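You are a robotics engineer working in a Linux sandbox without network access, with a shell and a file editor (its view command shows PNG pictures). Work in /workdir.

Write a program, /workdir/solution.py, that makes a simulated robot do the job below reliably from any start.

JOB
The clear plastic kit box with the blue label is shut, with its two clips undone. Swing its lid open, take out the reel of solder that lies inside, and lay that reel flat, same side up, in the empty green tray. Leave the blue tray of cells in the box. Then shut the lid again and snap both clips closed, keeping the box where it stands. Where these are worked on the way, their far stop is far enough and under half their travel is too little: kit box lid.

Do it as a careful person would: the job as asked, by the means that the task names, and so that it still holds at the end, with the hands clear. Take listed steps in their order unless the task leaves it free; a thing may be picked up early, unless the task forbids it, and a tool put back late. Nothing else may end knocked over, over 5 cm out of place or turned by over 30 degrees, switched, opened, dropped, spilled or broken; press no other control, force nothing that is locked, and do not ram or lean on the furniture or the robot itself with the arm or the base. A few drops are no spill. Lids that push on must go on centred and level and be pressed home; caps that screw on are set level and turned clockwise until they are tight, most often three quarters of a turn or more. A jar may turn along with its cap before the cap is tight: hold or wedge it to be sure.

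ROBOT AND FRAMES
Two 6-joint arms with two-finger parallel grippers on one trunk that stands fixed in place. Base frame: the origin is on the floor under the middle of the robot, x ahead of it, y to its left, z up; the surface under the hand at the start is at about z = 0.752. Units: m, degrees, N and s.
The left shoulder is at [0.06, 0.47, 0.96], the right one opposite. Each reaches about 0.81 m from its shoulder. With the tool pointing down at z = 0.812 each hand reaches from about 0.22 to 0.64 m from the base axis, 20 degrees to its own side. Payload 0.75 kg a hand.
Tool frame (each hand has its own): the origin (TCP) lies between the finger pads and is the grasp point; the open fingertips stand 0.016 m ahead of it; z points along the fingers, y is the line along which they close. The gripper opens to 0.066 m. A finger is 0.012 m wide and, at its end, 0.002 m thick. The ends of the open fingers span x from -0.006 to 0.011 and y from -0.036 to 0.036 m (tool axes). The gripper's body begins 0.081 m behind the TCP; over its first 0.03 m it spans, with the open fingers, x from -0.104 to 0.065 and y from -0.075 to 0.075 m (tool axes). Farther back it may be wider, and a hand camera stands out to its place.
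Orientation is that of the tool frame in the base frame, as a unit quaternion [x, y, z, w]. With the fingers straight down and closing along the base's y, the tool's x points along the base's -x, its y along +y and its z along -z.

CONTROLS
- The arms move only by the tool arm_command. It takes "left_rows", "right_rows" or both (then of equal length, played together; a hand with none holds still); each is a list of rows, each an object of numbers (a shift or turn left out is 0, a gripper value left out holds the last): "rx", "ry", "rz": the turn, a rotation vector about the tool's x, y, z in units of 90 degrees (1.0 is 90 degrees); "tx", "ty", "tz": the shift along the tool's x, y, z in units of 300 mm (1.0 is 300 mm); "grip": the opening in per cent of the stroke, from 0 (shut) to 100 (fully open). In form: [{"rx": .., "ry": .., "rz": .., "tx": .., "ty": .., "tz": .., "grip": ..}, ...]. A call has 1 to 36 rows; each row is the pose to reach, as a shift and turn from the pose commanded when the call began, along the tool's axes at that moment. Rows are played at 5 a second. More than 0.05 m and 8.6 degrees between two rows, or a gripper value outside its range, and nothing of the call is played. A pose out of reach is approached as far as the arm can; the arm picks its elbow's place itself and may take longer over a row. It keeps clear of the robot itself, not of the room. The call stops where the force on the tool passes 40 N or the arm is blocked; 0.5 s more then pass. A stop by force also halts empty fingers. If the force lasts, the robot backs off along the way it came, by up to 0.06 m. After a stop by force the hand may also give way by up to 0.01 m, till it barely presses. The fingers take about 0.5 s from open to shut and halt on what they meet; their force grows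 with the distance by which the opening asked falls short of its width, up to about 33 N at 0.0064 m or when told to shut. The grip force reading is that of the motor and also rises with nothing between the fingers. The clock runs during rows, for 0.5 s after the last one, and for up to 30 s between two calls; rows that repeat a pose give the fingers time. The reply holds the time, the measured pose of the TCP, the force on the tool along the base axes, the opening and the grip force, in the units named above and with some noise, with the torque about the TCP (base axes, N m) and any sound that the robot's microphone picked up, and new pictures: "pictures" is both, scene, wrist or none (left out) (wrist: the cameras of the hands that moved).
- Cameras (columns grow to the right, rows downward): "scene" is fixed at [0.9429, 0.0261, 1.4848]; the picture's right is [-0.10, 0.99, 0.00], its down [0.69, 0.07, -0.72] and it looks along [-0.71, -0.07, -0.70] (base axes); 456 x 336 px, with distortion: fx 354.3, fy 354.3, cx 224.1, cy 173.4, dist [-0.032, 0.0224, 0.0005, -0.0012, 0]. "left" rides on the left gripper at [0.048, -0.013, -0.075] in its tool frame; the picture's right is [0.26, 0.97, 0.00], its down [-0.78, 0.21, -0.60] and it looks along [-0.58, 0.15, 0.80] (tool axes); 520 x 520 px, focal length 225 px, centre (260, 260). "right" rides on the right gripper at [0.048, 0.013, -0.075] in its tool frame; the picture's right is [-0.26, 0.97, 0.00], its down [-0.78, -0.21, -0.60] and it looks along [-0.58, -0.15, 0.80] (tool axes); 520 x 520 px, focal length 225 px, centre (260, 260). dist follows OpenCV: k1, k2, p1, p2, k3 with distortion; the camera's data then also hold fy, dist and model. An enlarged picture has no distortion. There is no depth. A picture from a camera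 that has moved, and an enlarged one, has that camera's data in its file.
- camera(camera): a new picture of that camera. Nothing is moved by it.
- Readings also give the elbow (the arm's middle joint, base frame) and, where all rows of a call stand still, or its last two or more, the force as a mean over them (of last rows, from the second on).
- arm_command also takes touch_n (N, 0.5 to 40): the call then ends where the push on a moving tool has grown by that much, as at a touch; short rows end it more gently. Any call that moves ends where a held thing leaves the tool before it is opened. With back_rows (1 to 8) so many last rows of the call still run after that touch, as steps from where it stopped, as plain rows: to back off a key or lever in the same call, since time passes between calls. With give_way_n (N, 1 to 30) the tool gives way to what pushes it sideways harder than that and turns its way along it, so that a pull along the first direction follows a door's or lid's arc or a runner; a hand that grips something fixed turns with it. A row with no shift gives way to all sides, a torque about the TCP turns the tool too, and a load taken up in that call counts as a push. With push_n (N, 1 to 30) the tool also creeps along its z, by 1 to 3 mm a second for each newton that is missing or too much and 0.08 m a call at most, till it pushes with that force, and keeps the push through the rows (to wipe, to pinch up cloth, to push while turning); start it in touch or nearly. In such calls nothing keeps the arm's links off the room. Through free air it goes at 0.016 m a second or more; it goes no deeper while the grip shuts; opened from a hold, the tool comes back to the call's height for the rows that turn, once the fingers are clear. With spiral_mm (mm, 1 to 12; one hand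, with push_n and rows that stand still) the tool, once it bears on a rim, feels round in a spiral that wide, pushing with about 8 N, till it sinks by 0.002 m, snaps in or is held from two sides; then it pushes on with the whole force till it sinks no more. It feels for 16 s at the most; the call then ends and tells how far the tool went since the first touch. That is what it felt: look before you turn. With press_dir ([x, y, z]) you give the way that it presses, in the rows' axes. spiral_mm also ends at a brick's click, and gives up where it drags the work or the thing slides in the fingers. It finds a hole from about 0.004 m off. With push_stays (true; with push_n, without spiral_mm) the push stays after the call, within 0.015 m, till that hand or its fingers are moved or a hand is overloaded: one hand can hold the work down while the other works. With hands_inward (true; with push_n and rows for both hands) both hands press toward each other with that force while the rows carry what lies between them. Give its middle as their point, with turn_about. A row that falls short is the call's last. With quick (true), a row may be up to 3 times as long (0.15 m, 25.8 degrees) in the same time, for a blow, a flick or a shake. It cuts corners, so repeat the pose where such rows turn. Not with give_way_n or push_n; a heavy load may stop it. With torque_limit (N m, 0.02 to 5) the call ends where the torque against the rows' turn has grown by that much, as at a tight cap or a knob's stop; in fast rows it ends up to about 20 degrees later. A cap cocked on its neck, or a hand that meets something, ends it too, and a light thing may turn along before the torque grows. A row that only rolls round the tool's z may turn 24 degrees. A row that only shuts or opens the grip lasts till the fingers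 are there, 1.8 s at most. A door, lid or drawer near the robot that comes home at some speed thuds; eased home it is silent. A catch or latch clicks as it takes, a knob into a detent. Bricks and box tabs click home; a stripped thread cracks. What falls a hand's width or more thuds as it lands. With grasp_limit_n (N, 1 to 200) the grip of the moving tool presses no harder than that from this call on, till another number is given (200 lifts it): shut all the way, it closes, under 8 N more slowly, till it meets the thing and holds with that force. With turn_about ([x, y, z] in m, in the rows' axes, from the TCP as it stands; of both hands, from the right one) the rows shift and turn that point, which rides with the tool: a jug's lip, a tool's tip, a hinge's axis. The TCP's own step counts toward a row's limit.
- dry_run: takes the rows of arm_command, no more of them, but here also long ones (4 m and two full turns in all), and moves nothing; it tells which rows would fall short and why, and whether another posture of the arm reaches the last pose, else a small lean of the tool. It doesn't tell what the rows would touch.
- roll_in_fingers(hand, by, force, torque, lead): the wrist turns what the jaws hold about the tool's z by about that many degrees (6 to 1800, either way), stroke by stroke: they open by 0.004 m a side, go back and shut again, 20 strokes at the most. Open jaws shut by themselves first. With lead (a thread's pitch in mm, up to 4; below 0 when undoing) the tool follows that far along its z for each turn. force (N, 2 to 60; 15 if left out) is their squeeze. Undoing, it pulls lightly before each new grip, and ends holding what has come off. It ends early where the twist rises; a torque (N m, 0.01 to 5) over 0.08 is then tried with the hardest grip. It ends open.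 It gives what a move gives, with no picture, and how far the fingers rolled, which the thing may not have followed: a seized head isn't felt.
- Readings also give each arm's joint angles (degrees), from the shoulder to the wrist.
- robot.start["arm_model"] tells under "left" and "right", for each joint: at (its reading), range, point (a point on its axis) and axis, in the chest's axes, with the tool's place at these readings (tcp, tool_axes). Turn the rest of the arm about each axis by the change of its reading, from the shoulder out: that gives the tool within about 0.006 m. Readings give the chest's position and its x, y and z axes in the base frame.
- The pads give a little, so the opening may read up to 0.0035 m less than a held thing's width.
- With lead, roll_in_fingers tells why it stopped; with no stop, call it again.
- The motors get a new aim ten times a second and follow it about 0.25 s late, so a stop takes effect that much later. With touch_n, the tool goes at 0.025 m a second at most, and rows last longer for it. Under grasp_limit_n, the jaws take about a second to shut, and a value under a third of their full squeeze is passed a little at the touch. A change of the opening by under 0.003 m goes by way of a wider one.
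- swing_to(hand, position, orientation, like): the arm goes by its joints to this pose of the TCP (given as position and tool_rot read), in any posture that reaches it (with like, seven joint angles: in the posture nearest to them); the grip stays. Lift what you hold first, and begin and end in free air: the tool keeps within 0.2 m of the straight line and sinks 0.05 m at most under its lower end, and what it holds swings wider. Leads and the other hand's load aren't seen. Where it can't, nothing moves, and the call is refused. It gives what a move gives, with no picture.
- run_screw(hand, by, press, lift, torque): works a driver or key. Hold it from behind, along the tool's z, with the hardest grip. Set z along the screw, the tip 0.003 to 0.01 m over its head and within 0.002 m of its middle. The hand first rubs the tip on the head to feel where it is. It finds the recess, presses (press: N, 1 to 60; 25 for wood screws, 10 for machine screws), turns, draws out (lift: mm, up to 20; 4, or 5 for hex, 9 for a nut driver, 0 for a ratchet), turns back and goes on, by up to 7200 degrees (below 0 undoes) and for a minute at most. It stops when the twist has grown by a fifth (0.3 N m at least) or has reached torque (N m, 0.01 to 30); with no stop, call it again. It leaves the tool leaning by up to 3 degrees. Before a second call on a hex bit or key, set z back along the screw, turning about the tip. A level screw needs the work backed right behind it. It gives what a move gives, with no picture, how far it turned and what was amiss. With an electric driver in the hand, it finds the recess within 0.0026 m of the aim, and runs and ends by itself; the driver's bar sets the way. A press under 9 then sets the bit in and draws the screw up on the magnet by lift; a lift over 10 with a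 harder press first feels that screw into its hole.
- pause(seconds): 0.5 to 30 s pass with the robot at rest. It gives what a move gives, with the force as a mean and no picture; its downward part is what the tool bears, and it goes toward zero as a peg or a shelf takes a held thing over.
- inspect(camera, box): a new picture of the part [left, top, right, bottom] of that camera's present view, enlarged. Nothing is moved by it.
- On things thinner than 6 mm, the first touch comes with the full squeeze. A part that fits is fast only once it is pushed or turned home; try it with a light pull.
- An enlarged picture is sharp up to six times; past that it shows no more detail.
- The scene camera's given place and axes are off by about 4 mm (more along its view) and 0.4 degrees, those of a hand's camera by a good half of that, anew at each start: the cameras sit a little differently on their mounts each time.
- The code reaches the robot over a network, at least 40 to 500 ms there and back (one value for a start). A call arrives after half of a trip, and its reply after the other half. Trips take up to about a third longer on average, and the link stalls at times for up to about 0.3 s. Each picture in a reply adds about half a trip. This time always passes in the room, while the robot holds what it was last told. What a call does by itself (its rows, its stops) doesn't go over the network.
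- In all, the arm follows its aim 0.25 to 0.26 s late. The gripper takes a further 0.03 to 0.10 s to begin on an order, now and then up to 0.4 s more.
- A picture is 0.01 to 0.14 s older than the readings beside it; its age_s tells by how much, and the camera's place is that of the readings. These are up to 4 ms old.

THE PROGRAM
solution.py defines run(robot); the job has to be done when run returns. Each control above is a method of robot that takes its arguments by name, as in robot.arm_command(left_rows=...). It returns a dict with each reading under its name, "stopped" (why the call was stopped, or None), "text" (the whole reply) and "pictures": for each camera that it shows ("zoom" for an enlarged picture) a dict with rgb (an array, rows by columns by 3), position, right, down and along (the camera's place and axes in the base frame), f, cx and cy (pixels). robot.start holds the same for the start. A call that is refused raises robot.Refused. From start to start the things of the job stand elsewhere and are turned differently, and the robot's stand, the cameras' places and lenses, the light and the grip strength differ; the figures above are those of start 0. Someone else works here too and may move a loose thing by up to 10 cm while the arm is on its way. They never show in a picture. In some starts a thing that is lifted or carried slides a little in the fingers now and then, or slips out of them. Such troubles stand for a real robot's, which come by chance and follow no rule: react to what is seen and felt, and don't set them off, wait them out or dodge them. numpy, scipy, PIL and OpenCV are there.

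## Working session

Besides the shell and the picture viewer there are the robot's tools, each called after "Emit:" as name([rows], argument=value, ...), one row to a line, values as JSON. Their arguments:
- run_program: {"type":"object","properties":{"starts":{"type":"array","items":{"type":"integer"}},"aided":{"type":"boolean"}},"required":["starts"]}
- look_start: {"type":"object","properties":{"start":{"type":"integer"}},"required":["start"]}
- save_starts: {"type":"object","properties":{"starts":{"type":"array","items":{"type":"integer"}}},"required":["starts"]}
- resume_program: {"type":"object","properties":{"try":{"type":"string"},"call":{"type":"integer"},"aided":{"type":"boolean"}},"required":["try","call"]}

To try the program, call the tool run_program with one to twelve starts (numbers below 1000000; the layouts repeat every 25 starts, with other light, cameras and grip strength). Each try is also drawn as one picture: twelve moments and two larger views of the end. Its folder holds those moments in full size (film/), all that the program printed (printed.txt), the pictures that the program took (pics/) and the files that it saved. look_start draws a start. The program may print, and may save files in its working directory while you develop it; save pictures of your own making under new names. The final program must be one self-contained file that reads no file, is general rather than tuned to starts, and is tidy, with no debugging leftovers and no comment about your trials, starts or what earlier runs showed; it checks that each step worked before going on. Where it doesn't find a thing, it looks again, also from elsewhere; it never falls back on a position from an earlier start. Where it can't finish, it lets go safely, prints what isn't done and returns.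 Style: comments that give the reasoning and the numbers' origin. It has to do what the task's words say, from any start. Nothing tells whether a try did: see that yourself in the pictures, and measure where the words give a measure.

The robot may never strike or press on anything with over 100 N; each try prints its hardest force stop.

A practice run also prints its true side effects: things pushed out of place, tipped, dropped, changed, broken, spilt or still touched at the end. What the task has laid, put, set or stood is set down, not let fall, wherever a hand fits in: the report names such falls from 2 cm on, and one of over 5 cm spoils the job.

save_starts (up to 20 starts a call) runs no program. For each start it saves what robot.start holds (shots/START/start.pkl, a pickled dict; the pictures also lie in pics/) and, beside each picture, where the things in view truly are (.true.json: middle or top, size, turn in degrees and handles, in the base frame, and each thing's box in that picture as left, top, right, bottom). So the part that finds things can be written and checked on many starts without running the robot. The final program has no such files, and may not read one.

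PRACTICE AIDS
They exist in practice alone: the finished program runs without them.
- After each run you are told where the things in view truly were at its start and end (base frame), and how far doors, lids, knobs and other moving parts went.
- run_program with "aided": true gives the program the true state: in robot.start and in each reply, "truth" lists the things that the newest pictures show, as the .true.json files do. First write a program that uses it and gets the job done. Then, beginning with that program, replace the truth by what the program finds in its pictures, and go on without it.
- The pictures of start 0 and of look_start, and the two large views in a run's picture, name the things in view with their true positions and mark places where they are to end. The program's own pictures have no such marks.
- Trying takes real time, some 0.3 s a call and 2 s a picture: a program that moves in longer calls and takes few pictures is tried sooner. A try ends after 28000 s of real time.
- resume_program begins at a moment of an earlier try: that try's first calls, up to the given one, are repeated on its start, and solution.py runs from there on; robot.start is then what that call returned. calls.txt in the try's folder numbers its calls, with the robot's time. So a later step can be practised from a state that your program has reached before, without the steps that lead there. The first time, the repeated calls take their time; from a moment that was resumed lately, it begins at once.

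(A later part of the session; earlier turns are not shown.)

Emit:
run_program(starts=[75,76,77,78,79,80,81], aided=false)

```text
start 75: the program ran to its end; ended at 158 s after 106 calls; force stops 0; side effects: none; picture: runs/043_start75/film.png
truly, at the start (base frame, m): kit box lid middle [0.324, 0.008, 0.791], turned to -0.0 degrees (shut 0.0, open 186.0); reel of solder middle [0.36, 0.0, 0.766], turned -90.0 degrees; parts tray top [0.532, -0.007, 0.754], turned -178.0 degrees; left kit box clip middle [0.278, -0.083, 0.786], turned to 80.0 degrees (shut 0.0, open 80.0); fresh alkaline cell middle [0.275, 0.042, 0.761], turned 0.0 degrees; fresh alkaline cell middle [0.275, 0.025, 0.761], turned 0.0 degrees; fresh alkaline cell middle [0.275, 0.008, 0.761], turned 0.0 degrees; clear kit box middle [0.325, 0.009, 0.769], turned 0.0 degrees; fresh alkaline cell middle [0.275, -0.009, 0.761], turned 0.0 degrees; tray of fresh cells middle [0.275, 0.0, 0.76], turned 0.0 degrees; fresh alkaline cell middle [0.275, -0.026, 0.761], turned 0.0 degrees; yellow wire reel middle [0.33, 0.15, 0.763], turned -90.0 degrees; fresh alkaline cell middle [0.275, -0.043, 0.761], turned 0.0 degrees; sealed controller board pack middle [0.486, -0.259, 0.76], turned 0.0 degrees; sealed character display pack middle [0.429, -0.364, 0.761], turned 0.0 degrees; ultrasonic sensor middle [0.496, -0.309, 0.759], turned -103.0 degrees
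truly, at the end (base frame, m): kit box lid middle [0.323, 0.01, 0.791], turned to -0.0 degrees (shut 0.0, open 186.0); reel of solder middle [0.535, -0.006, 0.767], turned -65.0 degrees; parts tray top [0.532, -0.007, 0.754], turned -178.0 degrees; right kit box clip middle [0.369, -0.075, 0.781], turned to 0.1 degrees (shut 0.0, open 80.0); left kit box clip middle [0.275, -0.074, 0.779], turned to 0.0 degrees (shut 0.0, open 80.0); yellow wire reel middle [0.33, 0.15, 0.763], turned -90.0 degrees; sealed controller board pack middle [0.486, -0.259, 0.76], turned 0.0 degrees; fresh alkaline cell middle [0.273, -0.041, 0.761], turned -1.0 degrees; fresh alkaline cell middle [0.273, -0.024, 0.761], turned -1.0 degrees; sealed character display pack middle [0.429, -0.364, 0.761], turned 0.0 degrees; fresh alkaline cell middle [0.274, 0.045, 0.761], turned -1.0 degrees; fresh alkaline cell middle [0.273, -0.007, 0.761], turned -1.0 degrees; ultrasonic sensor middle [0.496, -0.309, 0.759], turned -103.0 degrees; fresh alkaline cell middle [0.274, 0.028, 0.761], turned -1.0 degrees; clear kit box middle [0.323, 0.01, 0.769], turned -1.0 degrees; tray of fresh cells middle [0.273, 0.002, 0.76], turned -1.0 degrees
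truly, parts that move: kit box lid turns from 0 (shut) to 186 (open) degrees: -0 at the start, -0 to 181.5 on the way, -0 at the end; left kit box clip turns from 0 (shut) to 80 (open) degrees: 80 at the start, 0 to 80 on the way, 0 at the end; right kit box clip turns from 0 (shut) to 80 (open) degrees: 80 at the start, 0.1 to 80 on the way, 0.1 at the end; ctrl key slides from 0 (shut) to 4 (open) mm: -0 at the start, -0 to -0 on the way, -0 at the end; fn key slides from 0 (shut) to 4 (open) mm: -0 at the start, -0 to -0 on the way, -0 at the end; shift key slides from 0 (shut) to 4 (open) mm: -0 at the start, -0 to -0 on the way, -0 at the end; alt key slides from 0 (shut) to 4 (open) mm: -0 at the start, -0 to -0 on the way, -0 at the end; z key slides from 0 (shut) to 4 (open) mm: -0 at the start, -0 to -0 on the way, -0 at the end

start 76: the program ran to its end; ended at 167 s after 106 calls; force stops 0; side effects: none; picture: runs/043_start76/film.png
truly, at the start (base frame, m): kit box lid middle [0.374, 0.158, 0.791], turned to -0.0 degrees (shut 0.0, open 186.0); reel of solder middle [0.41, 0.15, 0.766], turned -90.0 degrees; parts tray top [0.682, 0.203, 0.754], turned 87.0 degrees; right kit box clip middle [0.422, 0.067, 0.787], turned to 80.0 degrees (shut 0.0, open 80.0); yellow wire reel middle [0.38, 0.3, 0.763], turned -90.0 degrees; fresh alkaline cell middle [0.325, 0.192, 0.761], turned 0.0 degrees; clear kit box middle [0.375, 0.158, 0.769], turned 0.0 degrees; fresh alkaline cell middle [0.325, 0.175, 0.761], turned 0.0 degrees; fresh alkaline cell middle [0.325, 0.158, 0.761], turned 0.0 degrees; fresh alkaline cell middle [0.325, 0.107, 0.761], turned 0.0 degrees; tray of fresh cells middle [0.325, 0.15, 0.76], turned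 0.0 degrees; fresh alkaline cell middle [0.325, 0.141, 0.761], turned 0.0 degrees; fresh alkaline cell middle [0.325, 0.124, 0.761], turned 0.0 degrees; parts tray middle [0.682, 0.203, 0.764], turned 87.0 degrees; sponge middle [0.67, 0.52, 0.766]; sealed controller board pack middle [0.536, -0.11, 0.76], turned 0.0 degrees
truly, at the end (base frame, m): kit box lid middle [0.376, 0.156, 0.791], turned to -0.0 degrees (shut 0.0, open 186.0); reel of solder middle [0.682, 0.202, 0.767], turned -100.0 degrees; parts tray top [0.682, 0.203, 0.754], turned 87.0 degrees; right kit box clip middle [0.424, 0.073, 0.781], turned to 0.1 degrees (shut 0.0, open 80.0); left kit box clip middle [0.33, 0.072, 0.779], turned to -0.0 degrees (shut 0.0, open 80.0); yellow wire reel middle [0.38, 0.3, 0.763], turned -90.0 degrees; sealed controller board pack middle [0.536, -0.11, 0.76], turned 0.0 degrees; fresh alkaline cell middle [0.327, 0.106, 0.761], turned 1.0 degrees; sealed character display pack middle [0.479, -0.215, 0.761], turned 0.0 degrees; fresh alkaline cell middle [0.327, 0.123, 0.761], turned 1.0 degrees; ultrasonic sensor middle [0.546, -0.159, 0.759], turned -103.0 degrees; fresh alkaline cell middle [0.326, 0.191, 0.761], turned 0.0 degrees; fresh alkaline cell middle [0.326, 0.14, 0.761], turned 0.0 degrees; sealed diode pack middle [0.553, -0.199, 0.758], turned 0.0 degrees; clear kit box middle [0.376, 0.156, 0.769], turned 0.0 degrees; fresh alkaline cell middle [0.326, 0.174, 0.761], turned 0.0 degrees
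truly, parts that move: kit box lid turns from 0 (shut) to 186 (open) degrees: -0 at the start, -0 to 181.5 on the way, -0 at the end; right kit box clip turns from 0 (shut) to 80 (open) degrees: 80 at the start, 0.1 to 80 on the way, 0.1 at the end; left kit box clip turns from 0 (shut) to 80 (open) degrees: 80 at the start, -0 to 80 on the way, -0 at the end; ctrl key slides from 0 (shut) to 4 (open) mm: -0 at the start, -0 to -0 on the way, -0 at the end; fn key slides from 0 (shut) to 4 (open) mm: -0 at the start, -0 to -0 on the way, -0 at the end; shift key slides from 0 (shut) to 4 (open) mm: -0 at the start, -0 to -0 on the way, -0 at the end; caps key slides from 0 (shut) to 4 (open) mm: -0 at the start, -0 to -0 on the way, -0 at the end; tab key slides from 0 (shut) to 4 (open) mm: -0 at the start, -0 to -0 on the way, -0 at the end

start 77: the program ran to its end; ended at 152 s after 104 calls; force stops 0; side effects: none; picture: runs/043_start77/film.png
truly, at the start (base frame, m): kit box lid middle [0.374, 0.008, 0.791], turned to -0.0 degrees (shut 0.0, open 186.0); reel of solder middle [0.41, 0.0, 0.766], turned -90.0 degrees; parts tray top [0.613, 0.089, 0.754], turned -28.0 degrees; left kit box clip middle [0.328, -0.083, 0.786], turned to 80.0 degrees (shut 0.0, open 80.0); yellow wire reel middle [0.38, 0.15, 0.763], turned -90.0 degrees; fresh alkaline cell middle [0.325, 0.042, 0.761], turned 0.0 degrees; fresh alkaline cell middle [0.325, 0.025, 0.761], turned 0.0 degrees; fresh alkaline cell middle [0.325, 0.008, 0.761], turned 0.0 degrees; clear kit box middle [0.375, 0.008, 0.769], turned 0.0 degrees; fresh alkaline cell middle [0.325, -0.009, 0.761], turned 0.0 degrees; tray of fresh cells middle [0.325, 0.0, 0.76],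 turned 0.0 degrees; fresh alkaline cell middle [0.325, -0.026, 0.761], turned 0.0 degrees; fresh alkaline cell middle [0.325, -0.043, 0.761], turned 0.0 degrees; parts tray middle [0.613, 0.089, 0.764], turned -28.0 degrees; sealed controller board pack middle [0.536, -0.26, 0.76], turned 0.0 degrees; sealed character display pack middle [0.479, -0.365, 0.761], turned 0.0 degrees
truly, at the end (base frame, m): kit box lid middle [0.374, 0.008, 0.791], turned to -0.0 degrees (shut 0.0, open 186.0); reel of solder middle [0.614, 0.088, 0.767], turned -61.0 degrees; parts tray top [0.613, 0.089, 0.754], turned -28.0 degrees; right kit box clip middle [0.421, -0.076, 0.781], turned to 0.1 degrees (shut 0.0, open 80.0); left kit box clip middle [0.327, -0.076, 0.779], turned to 0.0 degrees (shut 0.0, open 80.0); yellow wire reel middle [0.38, 0.15, 0.763], turned -90.0 degrees; sealed controller board pack middle [0.536, -0.26, 0.76], turned 0.0 degrees; fresh alkaline cell middle [0.325, -0.043, 0.761], turned 0.0 degrees; sealed character display pack middle [0.479, -0.365, 0.761], turned 0.0 degrees; fresh alkaline cell middle [0.325, -0.026, 0.761], turned 0.0 degrees; fresh alkaline cell middle [0.325, 0.042, 0.761], turned 0.0 degrees; ultrasonic sensor middle [0.546, -0.309, 0.759], turned -103.0 degrees; fresh alkaline cell middle [0.325, -0.009, 0.761], turned 0.0 degrees; fresh alkaline cell middle [0.325, 0.025, 0.761], turned 0.0 degrees; clear kit box middle [0.375, 0.008, 0.769], turned 0.0 degrees; sealed diode pack middle [0.553, -0.349, 0.758], turned 0.0 degrees
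truly, parts that move: kit box lid turns from 0 (shut) to 186 (open) degrees: -0 at the start, -0 to 181.5 on the way, -0 at the end; left kit box clip turns from 0 (shut) to 80 (open) degrees: 80 at the start, 0 to 80 on the way, 0 at the end; right kit box clip turns from 0 (shut) to 80 (open) degrees: 80 at the start, 0.1 to 80 on the way, 0.1 at the end; ctrl key slides from 0 (shut) to 4 (open) mm: -0 at the start, -0 to -0 on the way, -0 at the end; shift key slides from 0 (shut) to 4 (open) mm: -0 at the start, -0 to -0 on the way, -0 at the end; fn key slides from 0 (shut) to 4 (open) mm: -0 at the start, -0 to -0 on the way, -0 at the end; caps key slides from 0 (shut) to 4 (open) mm: -0 at the start, -0 to -0 on the way, -0 at the end; alt key slides from 0 (shut) to 4 (open) mm: -0 at the start, -0 to -0 on the way, -0 at the end

start 78: the program ran to its end; ended at 171 s after 101 calls; force stops 0; side effects: none; picture: runs/043_start78/film.png
truly, at the start (base frame, m): kit box lid middle [0.374, -0.042, 0.791], turned to -0.0 degrees (shut 0.0, open 186.0); reel of solder middle [0.41, -0.05, 0.766], turned -90.0 degrees; parts tray top [0.609, -0.042, 0.754], turned -154.0 degrees; fresh alkaline cell middle [0.325, -0.008, 0.761], turned 0.0 degrees; yellow wire reel middle [0.38, 0.1, 0.763], turned -90.0 degrees; fresh alkaline cell middle [0.325, -0.025, 0.761], turned 0.0 degrees; fresh alkaline cell middle [0.325, -0.042, 0.761], turned 0.0 degrees; fresh alkaline cell middle [0.325, -0.059, 0.761], turned 0.0 degrees; tray of fresh cells middle [0.325, -0.05, 0.76], turned 0.0 degrees; clear kit box middle [0.375, -0.042, 0.769], turned 0.0 degrees; fresh alkaline cell middle [0.325, -0.076, 0.761], turned 0.0 degrees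; fresh alkaline cell middle [0.325, -0.093, 0.761], turned 0.0 degrees; sealed controller board pack middle [0.536, -0.31, 0.76], turned 0.0 degrees
truly, at the end (base frame, m): kit box lid middle [0.375, -0.042, 0.791], turned to -0.0 degrees (shut 0.0, open 186.0); reel of solder middle [0.61, -0.041, 0.767], turned -130.0 degrees; parts tray top [0.609, -0.042, 0.754], turned -154.0 degrees; right kit box clip middle [0.422, -0.126, 0.781], turned to 0.1 degrees (shut 0.0, open 80.0); left kit box clip middle [0.328, -0.126, 0.779], turned to -0.0 degrees (shut 0.0, open 80.0); yellow wire reel middle [0.38, 0.1, 0.763], turned -90.0 degrees; sealed controller board pack middle [0.536, -0.31, 0.76], turned 0.0 degrees; fresh alkaline cell middle [0.325, -0.093, 0.761], turned 0.0 degrees; sealed character display pack middle [0.479, -0.415, 0.761], turned 0.0 degrees; fresh alkaline cell middle [0.325, -0.076, 0.761], turned 0.0 degrees; fresh alkaline cell middle [0.325, -0.008, 0.761], turned 0.0 degrees; ultrasonic sensor middle [0.546, -0.359, 0.759], turned -103.0 degrees; fresh alkaline cell middle [0.325, -0.059, 0.761], turned 0.0 degrees; fresh alkaline cell middle [0.325, -0.025, 0.761], turned 0.0 degrees; sealed diode pack middle [0.553, -0.399, 0.758], turned 0.0 degrees; clear kit box middle [0.375, -0.042, 0.769], turned 0.0 degrees
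truly, parts that move: kit box lid turns from 0 (shut) to 186 (open) degrees: -0 at the start, -0 to 181.5 on the way, -0 at the end; right kit box clip turns from 0 (shut) to 80 (open) degrees: 80 at the start, 0.1 to 80 on the way, 0.1 at the end; left kit box clip turns from 0 (shut) to 80 (open) degrees: 80 at the start, -0 to 80 on the way, -0 at the end; ctrl key slides from 0 (shut) to 4 (open) mm: -0 at the start, -0 to -0 on the way, -0 at the end; fn key slides from 0 (shut) to 4 (open) mm: -0 at the start, -0 to -0 on the way, -0 at the end; alt key slides from 0 (shut) to 4 (open) mm: -0 at the start, -0 to -0 on the way, -0 at the end; shift key slides from 0 (shut) to 4 (open) mm: -0 at the start, -0 to -0 on the way, -0 at the end; caps key slides from 0 (shut) to 4 (open) mm: -0 at the start, -0 to -0 on the way, -0 at the end

start 79: the program ran to its end; ended at 154 s after 107 calls; force stops 0; side effects: none; picture: runs/043_start79/film.png
truly, at the start (base frame, m): kit box lid middle [0.324, 0.108, 0.791], turned to -0.0 degrees (shut 0.0, open 186.0); reel of solder middle [0.36, 0.1, 0.766], turned -90.0 degrees; parts tray top [0.609, 0.189, 0.754], turned -80.0 degrees; yellow wire reel middle [0.33, 0.25, 0.763], turned -90.0 degrees; clear kit box middle [0.325, 0.108, 0.769], turned 0.0 degrees; fresh alkaline cell middle [0.275, 0.142, 0.761], turned 0.0 degrees; fresh alkaline cell middle [0.275, 0.125, 0.761], turned 0.0 degrees; fresh alkaline cell middle [0.275, 0.108, 0.761], turned 0.0 degrees; fresh alkaline cell middle [0.275, 0.091, 0.761], turned 0.0 degrees; tray of fresh cells middle [0.275, 0.1, 0.76], turned 0.0 degrees; fresh alkaline cell middle [0.275, 0.074, 0.761], turned 0.0 degrees; fresh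 alkaline cell middle [0.275, 0.057, 0.761], turned 0.0 degrees; sealed controller board pack middle [0.486, -0.159, 0.76], turned 0.0 degrees; parts tray middle [0.609, 0.189, 0.764], turned -80.0 degrees; sealed character display pack middle [0.429, -0.265, 0.761], turned 0.0 degrees; ultrasonic sensor middle [0.496, -0.209, 0.759], turned -103.0 degrees
truly, at the end (base frame, m): kit box lid middle [0.326, 0.106, 0.791], turned to -0.0 degrees (shut 0.0, open 186.0); reel of solder middle [0.607, 0.19, 0.767], turned -96.0 degrees; parts tray top [0.609, 0.189, 0.754], turned -80.0 degrees; right kit box clip middle [0.373, 0.023, 0.781], turned to 0.1 degrees (shut 0.0, open 80.0); left kit box clip middle [0.279, 0.022, 0.779], turned to -0.0 degrees (shut 0.0, open 80.0); yellow wire reel middle [0.33, 0.25, 0.763], turned -90.0 degrees; sealed controller board pack middle [0.486, -0.159, 0.76], turned 0.0 degrees; fresh alkaline cell middle [0.276, 0.055, 0.761], turned 0.0 degrees; sealed character display pack middle [0.429, -0.265, 0.761], turned 0.0 degrees; fresh alkaline cell middle [0.276, 0.072, 0.761], turned 0.0 degrees; fresh alkaline cell middle [0.276, 0.14, 0.761], turned 0.0 degrees; ultrasonic sensor middle [0.496, -0.209, 0.759], turned -103.0 degrees; fresh alkaline cell middle [0.276, 0.089, 0.761], turned 0.0 degrees; fresh alkaline cell middle [0.276, 0.123, 0.761], turned 0.0 degrees; sealed diode pack middle [0.503, -0.249, 0.758], turned 0.0 degrees; clear kit box middle [0.326, 0.107, 0.769], turned 0.0 degrees
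truly, parts that move: kit box lid turns from 0 (shut) to 186 (open) degrees: -0 at the start, -0 to 181.5 on the way, -0 at the end; right kit box clip turns from 0 (shut) to 80 (open) degrees: 80 at the start, 0.1 to 80 on the way, 0.1 at the end; left kit box clip turns from 0 (shut) to 80 (open) degrees: 80 at the start, -0 to 80 on the way, -0 at the end; ctrl key slides from 0 (shut) to 4 (open) mm: -0 at the start, -0 to -0 on the way, -0 at the end; shift key slides from 0 (shut) to 4 (open) mm: -0 at the start, -0 to -0 on the way, -0 at the end; fn key slides from 0 (shut) to 4 (open) mm: -0 at the start, -0 to -0 on the way, -0 at the end; caps key slides from 0 (shut) to 4 (open) mm: -0 at the start, -0 to -0 on the way, -0 at the end; tab key slides from 0 (shut) to 4 (open) mm: -0 at the start, -0 to -0 on the way, -0 at the end

start 80: the program ran to its end; ended at 144 s after 101 calls; force stops 0; side effects: none; picture: runs/043_start80/film.png
truly, at the start (base frame, m): kit box lid middle [0.324, -0.042, 0.791], turned to -0.0 degrees (shut 0.0, open 186.0); reel of solder middle [0.36, -0.05, 0.766], turned -90.0 degrees; parts tray top [0.543, -0.021, 0.754], turned -103.0 degrees; right kit box clip middle [0.371, -0.133, 0.787], turned to 80.0 degrees (shut 0.0, open 80.0); left kit box clip middle [0.277, -0.133, 0.786], turned to 80.0 degrees (shut 0.0, open 80.0); yellow wire reel middle [0.33, 0.1, 0.763], turned -90.0 degrees; fresh alkaline cell middle [0.275, -0.008, 0.761], turned 0.0 degrees; clear kit box middle [0.325, -0.042, 0.769], turned 0.0 degrees; fresh alkaline cell middle [0.275, -0.025, 0.761], turned 0.0 degrees; fresh alkaline cell middle [0.275, -0.042, 0.761], turned 0.0 degrees; fresh alkaline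 cell middle [0.275, -0.059, 0.761], turned 0.0 degrees; tray of fresh cells middle [0.275, -0.05, 0.76], turned 0.0 degrees; fresh alkaline cell middle [0.275, -0.093, 0.761], turned 0.0 degrees; sealed controller board pack middle [0.486, -0.309, 0.76], turned 0.0 degrees; fresh alkaline cell middle [0.275, -0.076, 0.761], turned 0.0 degrees; ultrasonic sensor middle [0.496, -0.359, 0.759], turned -103.0 degrees
truly, at the end (base frame, m): kit box lid middle [0.324, -0.044, 0.791], turned to -0.0 degrees (shut 0.0, open 186.0); reel of solder middle [0.545, -0.023, 0.767], turned -70.0 degrees; parts tray top [0.543, -0.021, 0.754], turned -103.0 degrees; right kit box clip middle [0.372, -0.128, 0.781], turned to 0.1 degrees (shut 0.0, open 80.0); left kit box clip middle [0.278, -0.128, 0.779], turned to 0.0 degrees (shut 0.0, open 80.0); yellow wire reel middle [0.33, 0.1, 0.763], turned -90.0 degrees; sealed controller board pack middle [0.486, -0.309, 0.76], turned 0.0 degrees; fresh alkaline cell middle [0.274, -0.095, 0.761], turned 0.0 degrees; sealed character display pack middle [0.429, -0.415, 0.761], turned 0.0 degrees; fresh alkaline cell middle [0.274, -0.078, 0.761], turned 0.0 degrees; fresh alkaline cell middle [0.274, -0.01, 0.761], turned 0.0 degrees; ultrasonic sensor middle [0.496, -0.359, 0.759], turned -103.0 degrees; fresh alkaline cell middle [0.274, -0.061, 0.761], turned 0.0 degrees; fresh alkaline cell middle [0.274, -0.027, 0.761], turned 0.0 degrees; sealed diode pack middle [0.503, -0.399, 0.758], turned 0.0 degrees; clear kit box middle [0.324, -0.044, 0.769], turned 0.0 degrees
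truly, parts that move: kit box lid turns from 0 (shut) to 186 (open) degrees: -0 at the start, -0 to 181.5 on the way, -0 at the end; right kit box clip turns from 0 (shut) to 80 (open) degrees: 80 at the start, 0.1 to 80 on the way, 0.1 at the end; left kit box clip turns from 0 (shut) to 80 (open) degrees: 80 at the start, 0 to 80 on the way, 0 at the end; ctrl key slides from 0 (shut) to 4 (open) mm: -0 at the start, -0 to -0 on the way, -0 at the end; fn key slides from 0 (shut) to 4 (open) mm: -0 at the start, -0 to -0 on the way, -0 at the end; shift key slides from 0 (shut) to 4 (open) mm: -0 at the start, -0 to -0 on the way, -0 at the end; caps key slides from 0 (shut) to 4 (open) mm: -0 at the start, -0 to -0 on the way, -0 at the end; alt key slides from 0 (shut) to 4 (open) mm: -0 at the start, -0 to -0 on the way, -0 at the end

start 81: the program ran to its end; ended at 151 s after 107 calls; force stops 0; side effects: none; picture: runs/043_start81/film.png
truly, at the start (base frame, m): kit box lid middle [0.324, -0.042, 0.791], turned to -0.0 degrees (shut 0.0, open 186.0); reel of solder middle [0.36, -0.05, 0.766], turned -90.0 degrees; parts tray top [0.618, -0.05, 0.754], turned -151.0 degrees; left kit box clip middle [0.278, -0.133, 0.786], turned to 80.0 degrees (shut 0.0, open 80.0); fresh alkaline cell middle [0.275, -0.008, 0.761], turned 0.0 degrees; fresh alkaline cell middle [0.275, -0.025, 0.761], turned 0.0 degrees; fresh alkaline cell middle [0.275, -0.042, 0.761], turned 0.0 degrees; clear kit box middle [0.325, -0.041, 0.769], turned 0.0 degrees; fresh alkaline cell middle [0.275, -0.059, 0.761], turned 0.0 degrees; tray of fresh cells middle [0.275, -0.05, 0.76], turned 0.0 degrees; yellow wire reel middle [0.33, 0.1, 0.763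], turned -90.0 degrees; fresh alkaline cell middle [0.275, -0.076, 0.761], turned 0.0 degrees; fresh alkaline cell middle [0.275, -0.093, 0.761], turned 0.0 degrees; sealed controller board pack middle [0.486, -0.309, 0.76], turned 0.0 degrees; ultrasonic sensor middle [0.496, -0.359, 0.759], turned -103.0 degrees; sealed character display pack middle [0.429, -0.414, 0.761], turned 0.0 degrees
truly, at the end (base frame, m): kit box lid middle [0.325, -0.042, 0.791], turned to -0.0 degrees (shut 0.0, open 186.0); reel of solder middle [0.618, -0.048, 0.767], turned -140.0 degrees; parts tray top [0.618, -0.05, 0.754], turned -151.0 degrees; right kit box clip middle [0.372, -0.126, 0.781], turned to 0.1 degrees (shut 0.0, open 80.0); left kit box clip middle [0.278, -0.126, 0.779], turned to 0.0 degrees (shut 0.0, open 80.0); yellow wire reel middle [0.33, 0.1, 0.763], turned -90.0 degrees; sealed controller board pack middle [0.486, -0.309, 0.76], turned 0.0 degrees; fresh alkaline cell middle [0.275, -0.093, 0.761], turned 0.0 degrees; sealed character display pack middle [0.429, -0.414, 0.761], turned 0.0 degrees; fresh alkaline cell middle [0.275, -0.076, 0.761], turned 0.0 degrees; fresh alkaline cell middle [0.275, -0.008, 0.761], turned 0.0 degrees; ultrasonic sensor middle [0.496, -0.359, 0.759], turned -103.0 degrees; fresh alkaline cell middle [0.275, -0.059, 0.761], turned 0.0 degrees; fresh alkaline cell middle [0.275, -0.025, 0.761], turned 0.0 degrees; clear kit box middle [0.326, -0.042, 0.769], turned 0.0 degrees; sealed diode pack middle [0.503, -0.399, 0.758], turned 0.0 degrees
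truly, parts that move: kit box lid turns from 0 (shut) to 186 (open) degrees: -0 at the start, -0 to 181.5 on the way, -0 at the end; left kit box clip turns from 0 (shut) to 80 (open) degrees: 80 at the start, 0 to 80 on the way, 0 at the end; right kit box clip turns from 0 (shut) to 80 (open) degrees: 80 at the start, 0.1 to 80 on the way, 0.1 at the end; ctrl key slides from 0 (shut) to 4 (open) mm: -0 at the start, -0 to -0 on the way, -0 at the end; fn key slides from 0 (shut) to 4 (open) mm: -0 at the start, -0 to -0 on the way, -0 at the end; alt key slides from 0 (shut) to 4 (open) mm: -0 at the start, -0 to -0 on the way, -0 at the end; shift key slides from 0 (shut) to 4 (open) mm: -0 at the start, -0 to -0 on the way, -0 at the end; z key slides from 0 (shut) to 4 (open) mm: -0 at the start, -0 to -0 on the way, -0 at the end
```

```bash
cd /workdir; cmp solution.py dev/final_v2.py && echo same; ls runs | tail -20; wc -l solution.py; for d in runs/042* runs/043*; do echo $d; cat $d/printed.txt 2>/dev/null | head -5; done
```

```text
same
039_start64
040_start61
040_start65
040_start66
040_start67
040_start68
040_start69
041_start61
042_start70
042_start71
042_start72
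042_start73
042_start74
043_start75
043_start76
043_start77
043_start78
043_start79
043_start80
043_start81
1167 solution.py
runs/042_start70
runs/042_start71
runs/042_start72
runs/042_start73
runs/042_start74
runs/043_start75
runs/043_start76
runs/043_start77
runs/043_start78
runs/043_start79
runs/043_start80
runs/043_start81
```

```bash
cd /workdir; sed -n 1,420p solution.py
```

```text
"""Open the kit box, lay its reel of solder in the green tray, shut the lid and snap both clips.

The fixed camera finds the box by its blue label and the tray by its colour. The arms' readings
are off by centimetres, so before each contact a hand lays the known outline of one of the two on
its own picture, and corrects itself by that. One finger swings the lid past its balance and a
finger of the other hand lets it down, so that it never falls. Each step is looked at before the
next begins, and is done again if it hasn't worked.
"""
import copy

import cv2
import numpy as np
from scipy.ndimage import gaussian_filter, map_coordinates
from scipy.optimize import least_squares
from scipy.spatial.transform import Rotation

UP = np.array([0.0, 0.0, 1.0])
DESK = 0.752    # the desk's height, as the task gives it
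FINGERS_DOWN = np.diag([-1.0, 1.0, -1.0])


class Trouble(Exception):
    """A step can't be finished; the text says what was seen."""


# ---------------------------------------------------------------- geometry

def turn(axes, *degrees):
    return Rotation.from_euler(axes, degrees if len(axes) > 1 else degrees[0], degrees=True).as_matrix()


def spin(vector):
    return Rotation.from_rotvec(vector).as_matrix()


def spin_between(a, b):
    """Rotation vector, in a's axes, that takes orientation a to b."""
    return Rotation.from_matrix(a.T @ b).as_rotvec()


def nearest_rotation(m):
    u, _, v = np.linalg.svd(m)
    return u @ v


def aim(heading, lean):
    """Tool axes with the fingers leaning from straight down toward a heading, closing level."""
    return turn("ZY", heading, -lean) @ FINGERS_DOWN


def tipped(normal):
    """The least turn that takes straight up to this direction."""
    axis = np.cross(UP, normal)
    sine = max(np.linalg.norm(axis), 1e-12)
    return spin(axis * np.arctan2(sine, normal[2]) / sine)


def ahead_of(axes):
    """The level direction toward which a tool leans."""
    return np.r_[axes[:2, 2], 0] / np.linalg.norm(axes[:2, 2])


# ---------------------------------------------------------------- pictures

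class View:
    """A picture with the best known place and axes of its camera."""

    def __init__(self, picture, place=None, axes=None):
        self.rgb = np.asarray(picture["rgb"], np.float32)
        self.size = np.array(self.rgb.shape[1::-1])
        self.f = picture["f"]
        # Array indices count from the middle of the first pixel.
        self.centre = np.array([picture["cx"], picture["cy"]]) - 0.5
        self.radial = picture.get("dist", (0.0, 0.0))[:2]
        if place is None:
            place = np.array(picture["position"], float)
            axes = nearest_rotation(np.column_stack([picture[k] for k in ("right", "down", "along")]))
        self.place, self.axes = place, axes

    def stretch(self, xy):
        r2 = np.minimum((xy ** 2).sum(-1, keepdims=True), 2.0)
        return 1 + self.radial[0] * r2 + self.radial[1] * r2 ** 2

    def pixels(self, points):
        seen = (np.asarray(points) - self.place) @ self.axes
        xy = seen[..., :2] / np.maximum(seen[..., 2:], 1e-3)
        return self.centre + self.f * xy * self.stretch(xy)

    def on_level(self, pixels, z):
        """Where the rays through these pixels meet the level plane at height z."""
        xy = (np.asarray(pixels, float) - self.centre) / self.f
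        xy = xy / self.stretch(xy / self.stretch(xy))
        rays = np.concatenate([xy, np.ones_like(xy[..., :1])], -1) @ self.axes.T
        return self.place + rays * (z - self.place[2]) / np.minimum(rays[..., 2:], -1e-3)

    def holds(self, pixels, margin=2):
        return np.all((pixels >= margin) & (pixels <= self.size - 1 - margin), -1)

    def brightness(self):
        """Logarithmic, so that an edge is as strong in dim light as in bright."""
        return gaussian_filter(np.log(self.rgb.max(2) + 12), 0.6)


def sample(channel, pixels):
    return map_coordinates(channel, [pixels[..., 1], pixels[..., 0]], order=1, mode="nearest")


def find_edges(channel, pixels, normals, reach):
    """The steepest rise along each normal within reach: its pixel and its rise per pixel."""
    steps = np.arange(-reach - 0.5, reach + 0.51, 0.5)
    values = sample(channel, pixels[:, None] + steps[None, :, None] * normals[:, None])
    rise = values[:, 2:] - values[:, :-2]
    best = np.clip(rise.argmax(1), 1, rise.shape[1] - 2)
    before, peak, after = (rise[np.arange(len(best)), best + k] for k in (-1, 0, 1))
    between = np.clip((before - after) / np.minimum(before - 2 * peak + after, -1e-6), -2, 2)
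    return pixels + (steps[best + 1] + 0.25 * between)[:, None] * normals, peak


def fit_edges(project, start, spread, stages, steady=None):
    """Fit a model's outline to the edges in a picture.

    project(x) gives the outline's pixels for the unknowns x, and the pixels of points a little
    farther along it; the picture's channel rises to the right of that direction. spread is how
    far each unknown is expected to lie from steady (by default, from start). Each stage is
    (reach in pixels, finder), where finder(pixels, normals, reach) gives edges and weights.
    Returns x and, for each point of the outline, whether an edge was found right on it.
    """
    x = np.array(start, float)
    steady = x.copy() if steady is None else steady
    for reach, finder in stages:
        pixels, ahead = project(x)
        along = ahead - pixels
        along /= np.maximum(np.linalg.norm(along, axis=1, keepdims=True), 1e-9)
        normals = np.column_stack([-along[:, 1], along[:, 0]])
        edges, weights = finder(pixels, normals, reach)
        scatter = max(0.3, reach / 5)

        def misses(x):
            return ((project(x)[0] - edges) * normals).sum(1)

        def costs(x):
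            # Cauchy's loss: a stray edge pulls hardly at all. The prior stays quadratic.
            miss = misses(x) / scatter
            return np.r_[weights * np.sign(miss) * np.sqrt(np.log1p(miss ** 2)), (x - steady) / spread]

        x = least_squares(costs, x, x_scale=spread, max_nfev=15).x
    return x, (weights > 0.3) & (np.abs(misses(x)) < 1.0)


def outline(corners, count, closed=True, inset=0.1):
    """Points along a polygon's sides, clear of its corners, and points 1 mm farther on."""
    corners = np.asarray(corners, float)
    ends = np.roll(corners, -1, 0)
    points, ahead = [], []
    for a, b in list(zip(corners, ends))[:None if closed else -1]:
        points.append(a + (b - a) * np.linspace(inset, 1 - inset, count)[:, None])
        ahead.append(points[-1] + 0.001 * (b - a) / np.linalg.norm(b - a))
    return np.stack([np.vstack(points), np.vstack(ahead)])


class Eye:
    """A camera on a carrier whose pose is read with an error; shift and twist are what is known of it."""

    def __init__(self, robot, name, doubt):
        self.robot, self.name = robot, name
        self.doubt = np.repeat(doubt, 3)    # how far place (m) and axes (rad) may be off
        self.shift = np.zeros(3)            # the true place less the one that is read
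        self.twist = np.eye(3)              # the true axes in those that are read

    @property
    def place(self):
        return self.read_place + self.shift

    @property
    def axes(self):
        return self.read_axes @ self.twist

    def view_of(self, picture):
        return View(picture, self.place + self.axes @ self.mount[0], self.axes @ self.mount[1])

    def look(self, at=None, room=0.12):
        """A new picture; with points at, enlarged to the part round them.

        room is the share of the whole picture that is added for the errors of the pose.
        """
        if at is None:
            return self.view_of(self.robot.camera(camera=self.name)["pictures"][self.name])
        whole = self.view_of(self.robot.start["pictures"][self.name])
        pixels = np.clip(whole.pixels(at), 0, whole.size)
        middle = (pixels.min(0) + pixels.max(0)) / 2
        # Past six times there is no more detail.
        share = np.clip((np.ptp(pixels, axis=0) / whole.size).max() + room, 1 / 6, 0.98)
        corner = np.clip(middle - share * whole.size / 2, 0, (1 - share) * whole.size)
        box = [int(v) for v in np.r_[corner, corner + share * whole.size]]
        return self.view_of(self.robot.inspect(camera=self.name, box=box)["pictures"]["zoom"])


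class Scene(Eye):
    def __init__(self, robot):
        # The task gives this camera's errors as 4 mm, more along its view. Its 0.4 degrees are left
        # as they are: they shift all that it sees alike, and the hands correct themselves to that.
        super().__init__(robot, "scene", (0.015, 0.001))
        view = View(robot.start["pictures"]["scene"])
        self.read_place, self.read_axes, self.mount = view.place, view.axes, (np.zeros(3), np.eye(3))


# ---------------------------------------------------------------- a hand

# Shoulder to elbow, elbow to wrist and wrist to TCP, as in robot.start["arm_model"].
UPPER_ARM, FOREARM, WRIST = 0.3059, 0.300, 0.200
STRAIGHT_WRIST = np.array([[0.0, 0.0, 1.0], [0.0, 1.0, 0.0], [-1.0, 0.0, 0.0]])

# Friction makes each joint rest this far behind its command when it last moved up or down
# (waist, shoulder, elbow and the three of the wrist). At the shoulder that is some 2 cm of height.
LAG_RISING = np.radians([0.15, 0.72, 0.42, 0.25, 0.27, 0.27])
LAG_FALLING = np.radians([-0.20, -1.30, -0.60, -0.25, -0.27, -0.27])

# How far each joint's zero may be off (the task's 2 to 6 degrees lie mostly in the wrist), and
# how far the shoulder may stand from where the scene camera has it.
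JOINT_DOUBT = np.r_[np.radians([1.2, 0.6, 0.8, 3.5, 3.0, 3.5]), 0.015, 0.015, 0.008]

# A finger's outline as the hand's camera sees it, in tool axes with y from the finger's pad:
# the outer edge on the camera's side, the end, and the inner edge on the far side.
FINGER_EDGES = np.array([[[14.47, 13.48, -12.0], [9.45, 3.50, 12.0]],
                         [[6.50, 0.03, 15.03], [2.00, 0.03, 15.08]],
                         [[-1.68, 0.22, 12.0], [-20.49, 5.37, -40.0]]]) / 1000
# The middle of a fingertip's end, in the same axes.
FINGERTIP = np.array([0.004, 0.0, 0.015])
FULL_GAP = 0.066


class Hand(Eye):
    """One arm. Poses that go in and out are true ones, as far as its camera has told them."""

    def __init__(self, robot, name):
        # The task gives the readings' errors as some millimetres and 2 to 6 degrees. The scene
        # camera's own error, about a centimetre at the desk, adds to the shift.
        super().__init__(robot, name, (0.015, 0.06))
        self.side = 1.0 if name == "left" else -1.0
        self.shoulder = (np.array(robot.start["chest position"], float)
                         + robot.start["arm_model"][name]["point"][1])
        self.lag, self.zeros = np.zeros(6), np.zeros(6)
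        self.sightings = []                 # joints as read, with the true place and axes
        self.read(robot.start)
        stated = View(robot.start["pictures"][name])
        self.stated_mount = ((stated.place - self.read_place) @ self.read_axes, self.read_axes.T @ stated.axes)
        self.mount = self.stated_mount

    def read(self, reply):
        self.reply = reply
        self.joints = self.joints_for(np.array(reply[self.name + "_position"], float),
                                      Rotation.from_quat(reply[self.name + "_tool_rot"]).as_matrix())
        self.read_place, self.read_axes = self.pose_for(self.joints + self.zeros)
        self.gap = reply[self.name + "_finger_gap"]

    # -- kinematics

    def pose_for(self, joints):
        upper = Rotation.from_euler("ZY", joints[:2]).as_matrix()
        fore = Rotation.from_euler("ZY", [joints[0], joints[1] + joints[2]]).as_matrix()
        axes = fore @ Rotation.from_euler("XYX", joints[3:]).as_matrix() @ STRAIGHT_WRIST
        return self.shoulder + UPPER_ARM * upper[:, 0] + FOREARM * fore[:, 0] + WRIST * axes[:, 2], axes

    def joints_for(self, place, axes):
        wrist = place - WRIST * axes[:, 2] - self.shoulder
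        span = np.linalg.norm(wrist)
        elbow = np.arccos(np.clip((span ** 2 - UPPER_ARM ** 2 - FOREARM ** 2) / (2 * UPPER_ARM * FOREARM), -1, 1))
        waist = np.arctan2(wrist[1], wrist[0])
        lift = -np.arcsin(wrist[2] / span) - np.arctan2(FOREARM * np.sin(elbow), UPPER_ARM + FOREARM * np.cos(elbow))
        fore = Rotation.from_euler("ZY", [waist, lift + elbow]).as_matrix()
        return np.r_[waist, lift, elbow, Rotation.from_matrix(fore.T @ axes @ STRAIGHT_WRIST.T).as_euler("XYX")]

    def learn(self, sightings):
        """Find the joints' zeros that explain these sightings, and go by the last one.

        A hand's error changes by centimetres from one posture to another; its joints' errors don't.
        """
        self.sightings = sightings

        def costs(x):
            # A sighting is good to about 2.5 mm and 0.3 degrees.
            misses = [x / JOINT_DOUBT]
            for joints, place, axes in sightings:
                model = self.pose_for(joints + x[:6])
                misses += [(model[0] + x[6:] - place) / 0.0025, spin_between(model[1], axes) / 0.005]
            return np.concatenate(misses)

        self.zeros = least_squares(costs, np.zeros(9), x_scale=JOINT_DOUBT).x[:6]
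        self.go_by(sightings[-1] if sightings else (self.joints, *self.pose_for(self.joints)))

    def go_by(self, sighting):
        """Set shift and twist so that the arm's model is exact at this sighting."""
        joints, place, axes = sighting
        model = self.pose_for(joints + self.zeros)
        self.shift, self.twist = place - model[0], model[1].T @ axes
        self.read(self.reply)

    def ease(self, place, axes):
        """Degrees to spare before the elbow is nearly stretched or the wrist so straight that it locks."""
        joints = np.degrees(self.joints_for(place - self.shift, axes @ self.twist.T) - self.zeros)
        return min(joints[2] - 25, 150 - joints[2], joints[4] - 12, 120 - joints[4])

    # -- motion

    def move(self, *poses, step=0.03, grip=None, pressing=False):
        """Go through poses (place, axes) in straight lines, step metres a row.

        pressing says that the last pose lies inside something, so that the arm is meant to end short of it.
        """
        held = self.holds_reel()
        # With the arm far out, the joints' friction alone can read as 40 N; such a stop is no obstacle.
        for _ in range(4):
            self.play(poses, step, grip, pressing)
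            if not self.reply["stopped"] or pressing or (held and not self.holds_reel()):
                return self.reply
            poses = poses[int(np.argmin([np.linalg.norm(place - self.place) for place, _ in poses])):]
            step = min(step, 0.01)
        raise Trouble(f"the {self.name} arm is blocked")

    def play(self, poses, step, grip, pressing):
        """Send the rows of a move. Each joint's command leads by its lag, so that the tool keeps to the line."""
        start = self.joints
        origin, frame = self.pose_for(start + self.lag)
        track = [start]
        place, axes = self.read_place, self.read_axes
        for goal, goal_axes in poses:
            goal, goal_axes = goal - self.shift, goal_axes @ self.twist.T
            swing = spin_between(axes, goal_axes)
            # A row may turn 0.15 rad, of which the lag takes some; short rows turn less as well.
            rows_needed = max(np.linalg.norm(goal - place) / step, np.linalg.norm(swing) / min(0.11, 6 * step))
            count = max(1, int(np.ceil(rows_needed)))
            for share in np.arange(1, count + 1) / count:
                track.append(self.joints_for(place + (goal - place) * share, axes @ spin(swing * share)) - self.zeros)
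            place, axes = goal, goal_axes
        track = np.array(track)
        lags, rest = [], start
        lag = np.clip(self.lag, LAG_FALLING, LAG_RISING)
        for joints in track[1:]:
            moving = np.abs(joints - rest) > np.radians(0.04)
            lag = np.where(moving, np.where(joints > rest, LAG_RISING, LAG_FALLING), lag)
            rest = np.where(moving, joints, rest)
            lags.append(lag)
        # The first row only takes up the slack; else the joints would set off one after another.
        commands = track + np.array(lags[:1] + lags)
        # A call takes 36 rows, each counted from the pose commanded when the call began.
        for part in np.array_split(commands, int(np.ceil(len(commands) / 36))):
            rows = []
            for command in part:
                place, axes = self.pose_for(command)
                values = np.r_[(place - origin) @ frame / 0.3, spin_between(frame, axes) / (np.pi / 2)]
                rows.append(dict(zip(("tx", "ty", "tz", "rx", "ry", "rz"), map(float, values))))
                if grip is not None:
                    rows[-1]["grip"] = float(100 * grip / FULL_GAP)
            self.read(self.robot.arm_command(**{self.name + "_rows": rows}))
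            origin, frame = place, axes
            if self.reply["stopped"]:
                # A stop makes the measured pose the commanded one.
                self.lag = np.zeros(6)
                return
        self.lag = commands[-1] - self.joints
        if not pressing:
            moved = np.abs(self.joints - start) > np.radians(0.5)
            self.lag = np.where(moved, lag, np.clip(self.lag, LAG_FALLING, LAG_RISING))

    def settle(self, place, axes, step=0.03):
        """Go to a pose, and correct what is left over unless that is too little to move the joints."""
        self.move((place, axes), step=step)
        for _ in range(2):
            if np.linalg.norm(self.place - place) > 0.002:
                self.move((place, axes), step=0.01)

    def set_gap(self, gap):
        for _ in range(3):
            self.read(self.robot.arm_command(**{self.name + "_rows": [{"grip": float(100 * gap / FULL_GAP)}]}))
            if not self.reply["stopped"]:
                return
            self.lag = np.zeros(6)

    def holds_reel(self):
        # The reel is 52 mm wide, and the pads give by up to 3.5 mm.
        return 0.04 < self.gap < 0.056

    # -- the hand's camera

    def look(self, at=None, room=0.12):
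        # The pause lets the arm come to rest and gives the readings that go with the picture.
        self.read(self.robot.pause(seconds=0.5))
        return super().look(at, room)

    def finger_outline(self, gap):
        sides = []
        for sign in (-1, 1):
            for edge, count in zip((FINGER_EDGES + [0, gap / 2, 0]) * [1, sign, 1], (12, 4, 14)):
                sides.append(outline(edge[::sign], count, closed=False, inset=0))
        return np.concatenate(sides, 1)

    def calibrate(self):
        """Find how the camera sits on the hand from the open fingers, dark against any ground."""
        replies = (self.robot.start, self.robot.camera(camera=self.name))
        views = [View(reply["pictures"][self.name]) for reply in replies]
        channels = [view.brightness() for view in views]
        points = self.finger_outline(FULL_GAP)
        view = views[0]

        def project(x):
            view.place, view.axes = self.stated_mount[0] + x[:3], spin(x[3:]) @ self.stated_mount[1]
            return np.tile(view.pixels(points), (1, len(views), 1))

        def finder(pixels, normals, reach):
            found = [find_edges(*part, reach) for part in
                     zip(channels, np.split(pixels, len(views)), np.split(normals, len(views)))]
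            edges, rise = (np.concatenate(part) for part in zip(*found))
            return edges, np.clip(rise / 0.3, 0, 1)

        # The task gives the mount's errors as some 2.5 mm and 0.25 degrees.
        x, _ = fit_edges(project, np.zeros(6), np.array([0.003] * 3 + [0.004] * 3),
                         [(reach, finder) for reach in (18, 14, 9, 5, 3, 3)])
        self.mount = (self.stated_mount[0] + x[:3], spin(x[3:]) @ self.stated_mount[1])
```

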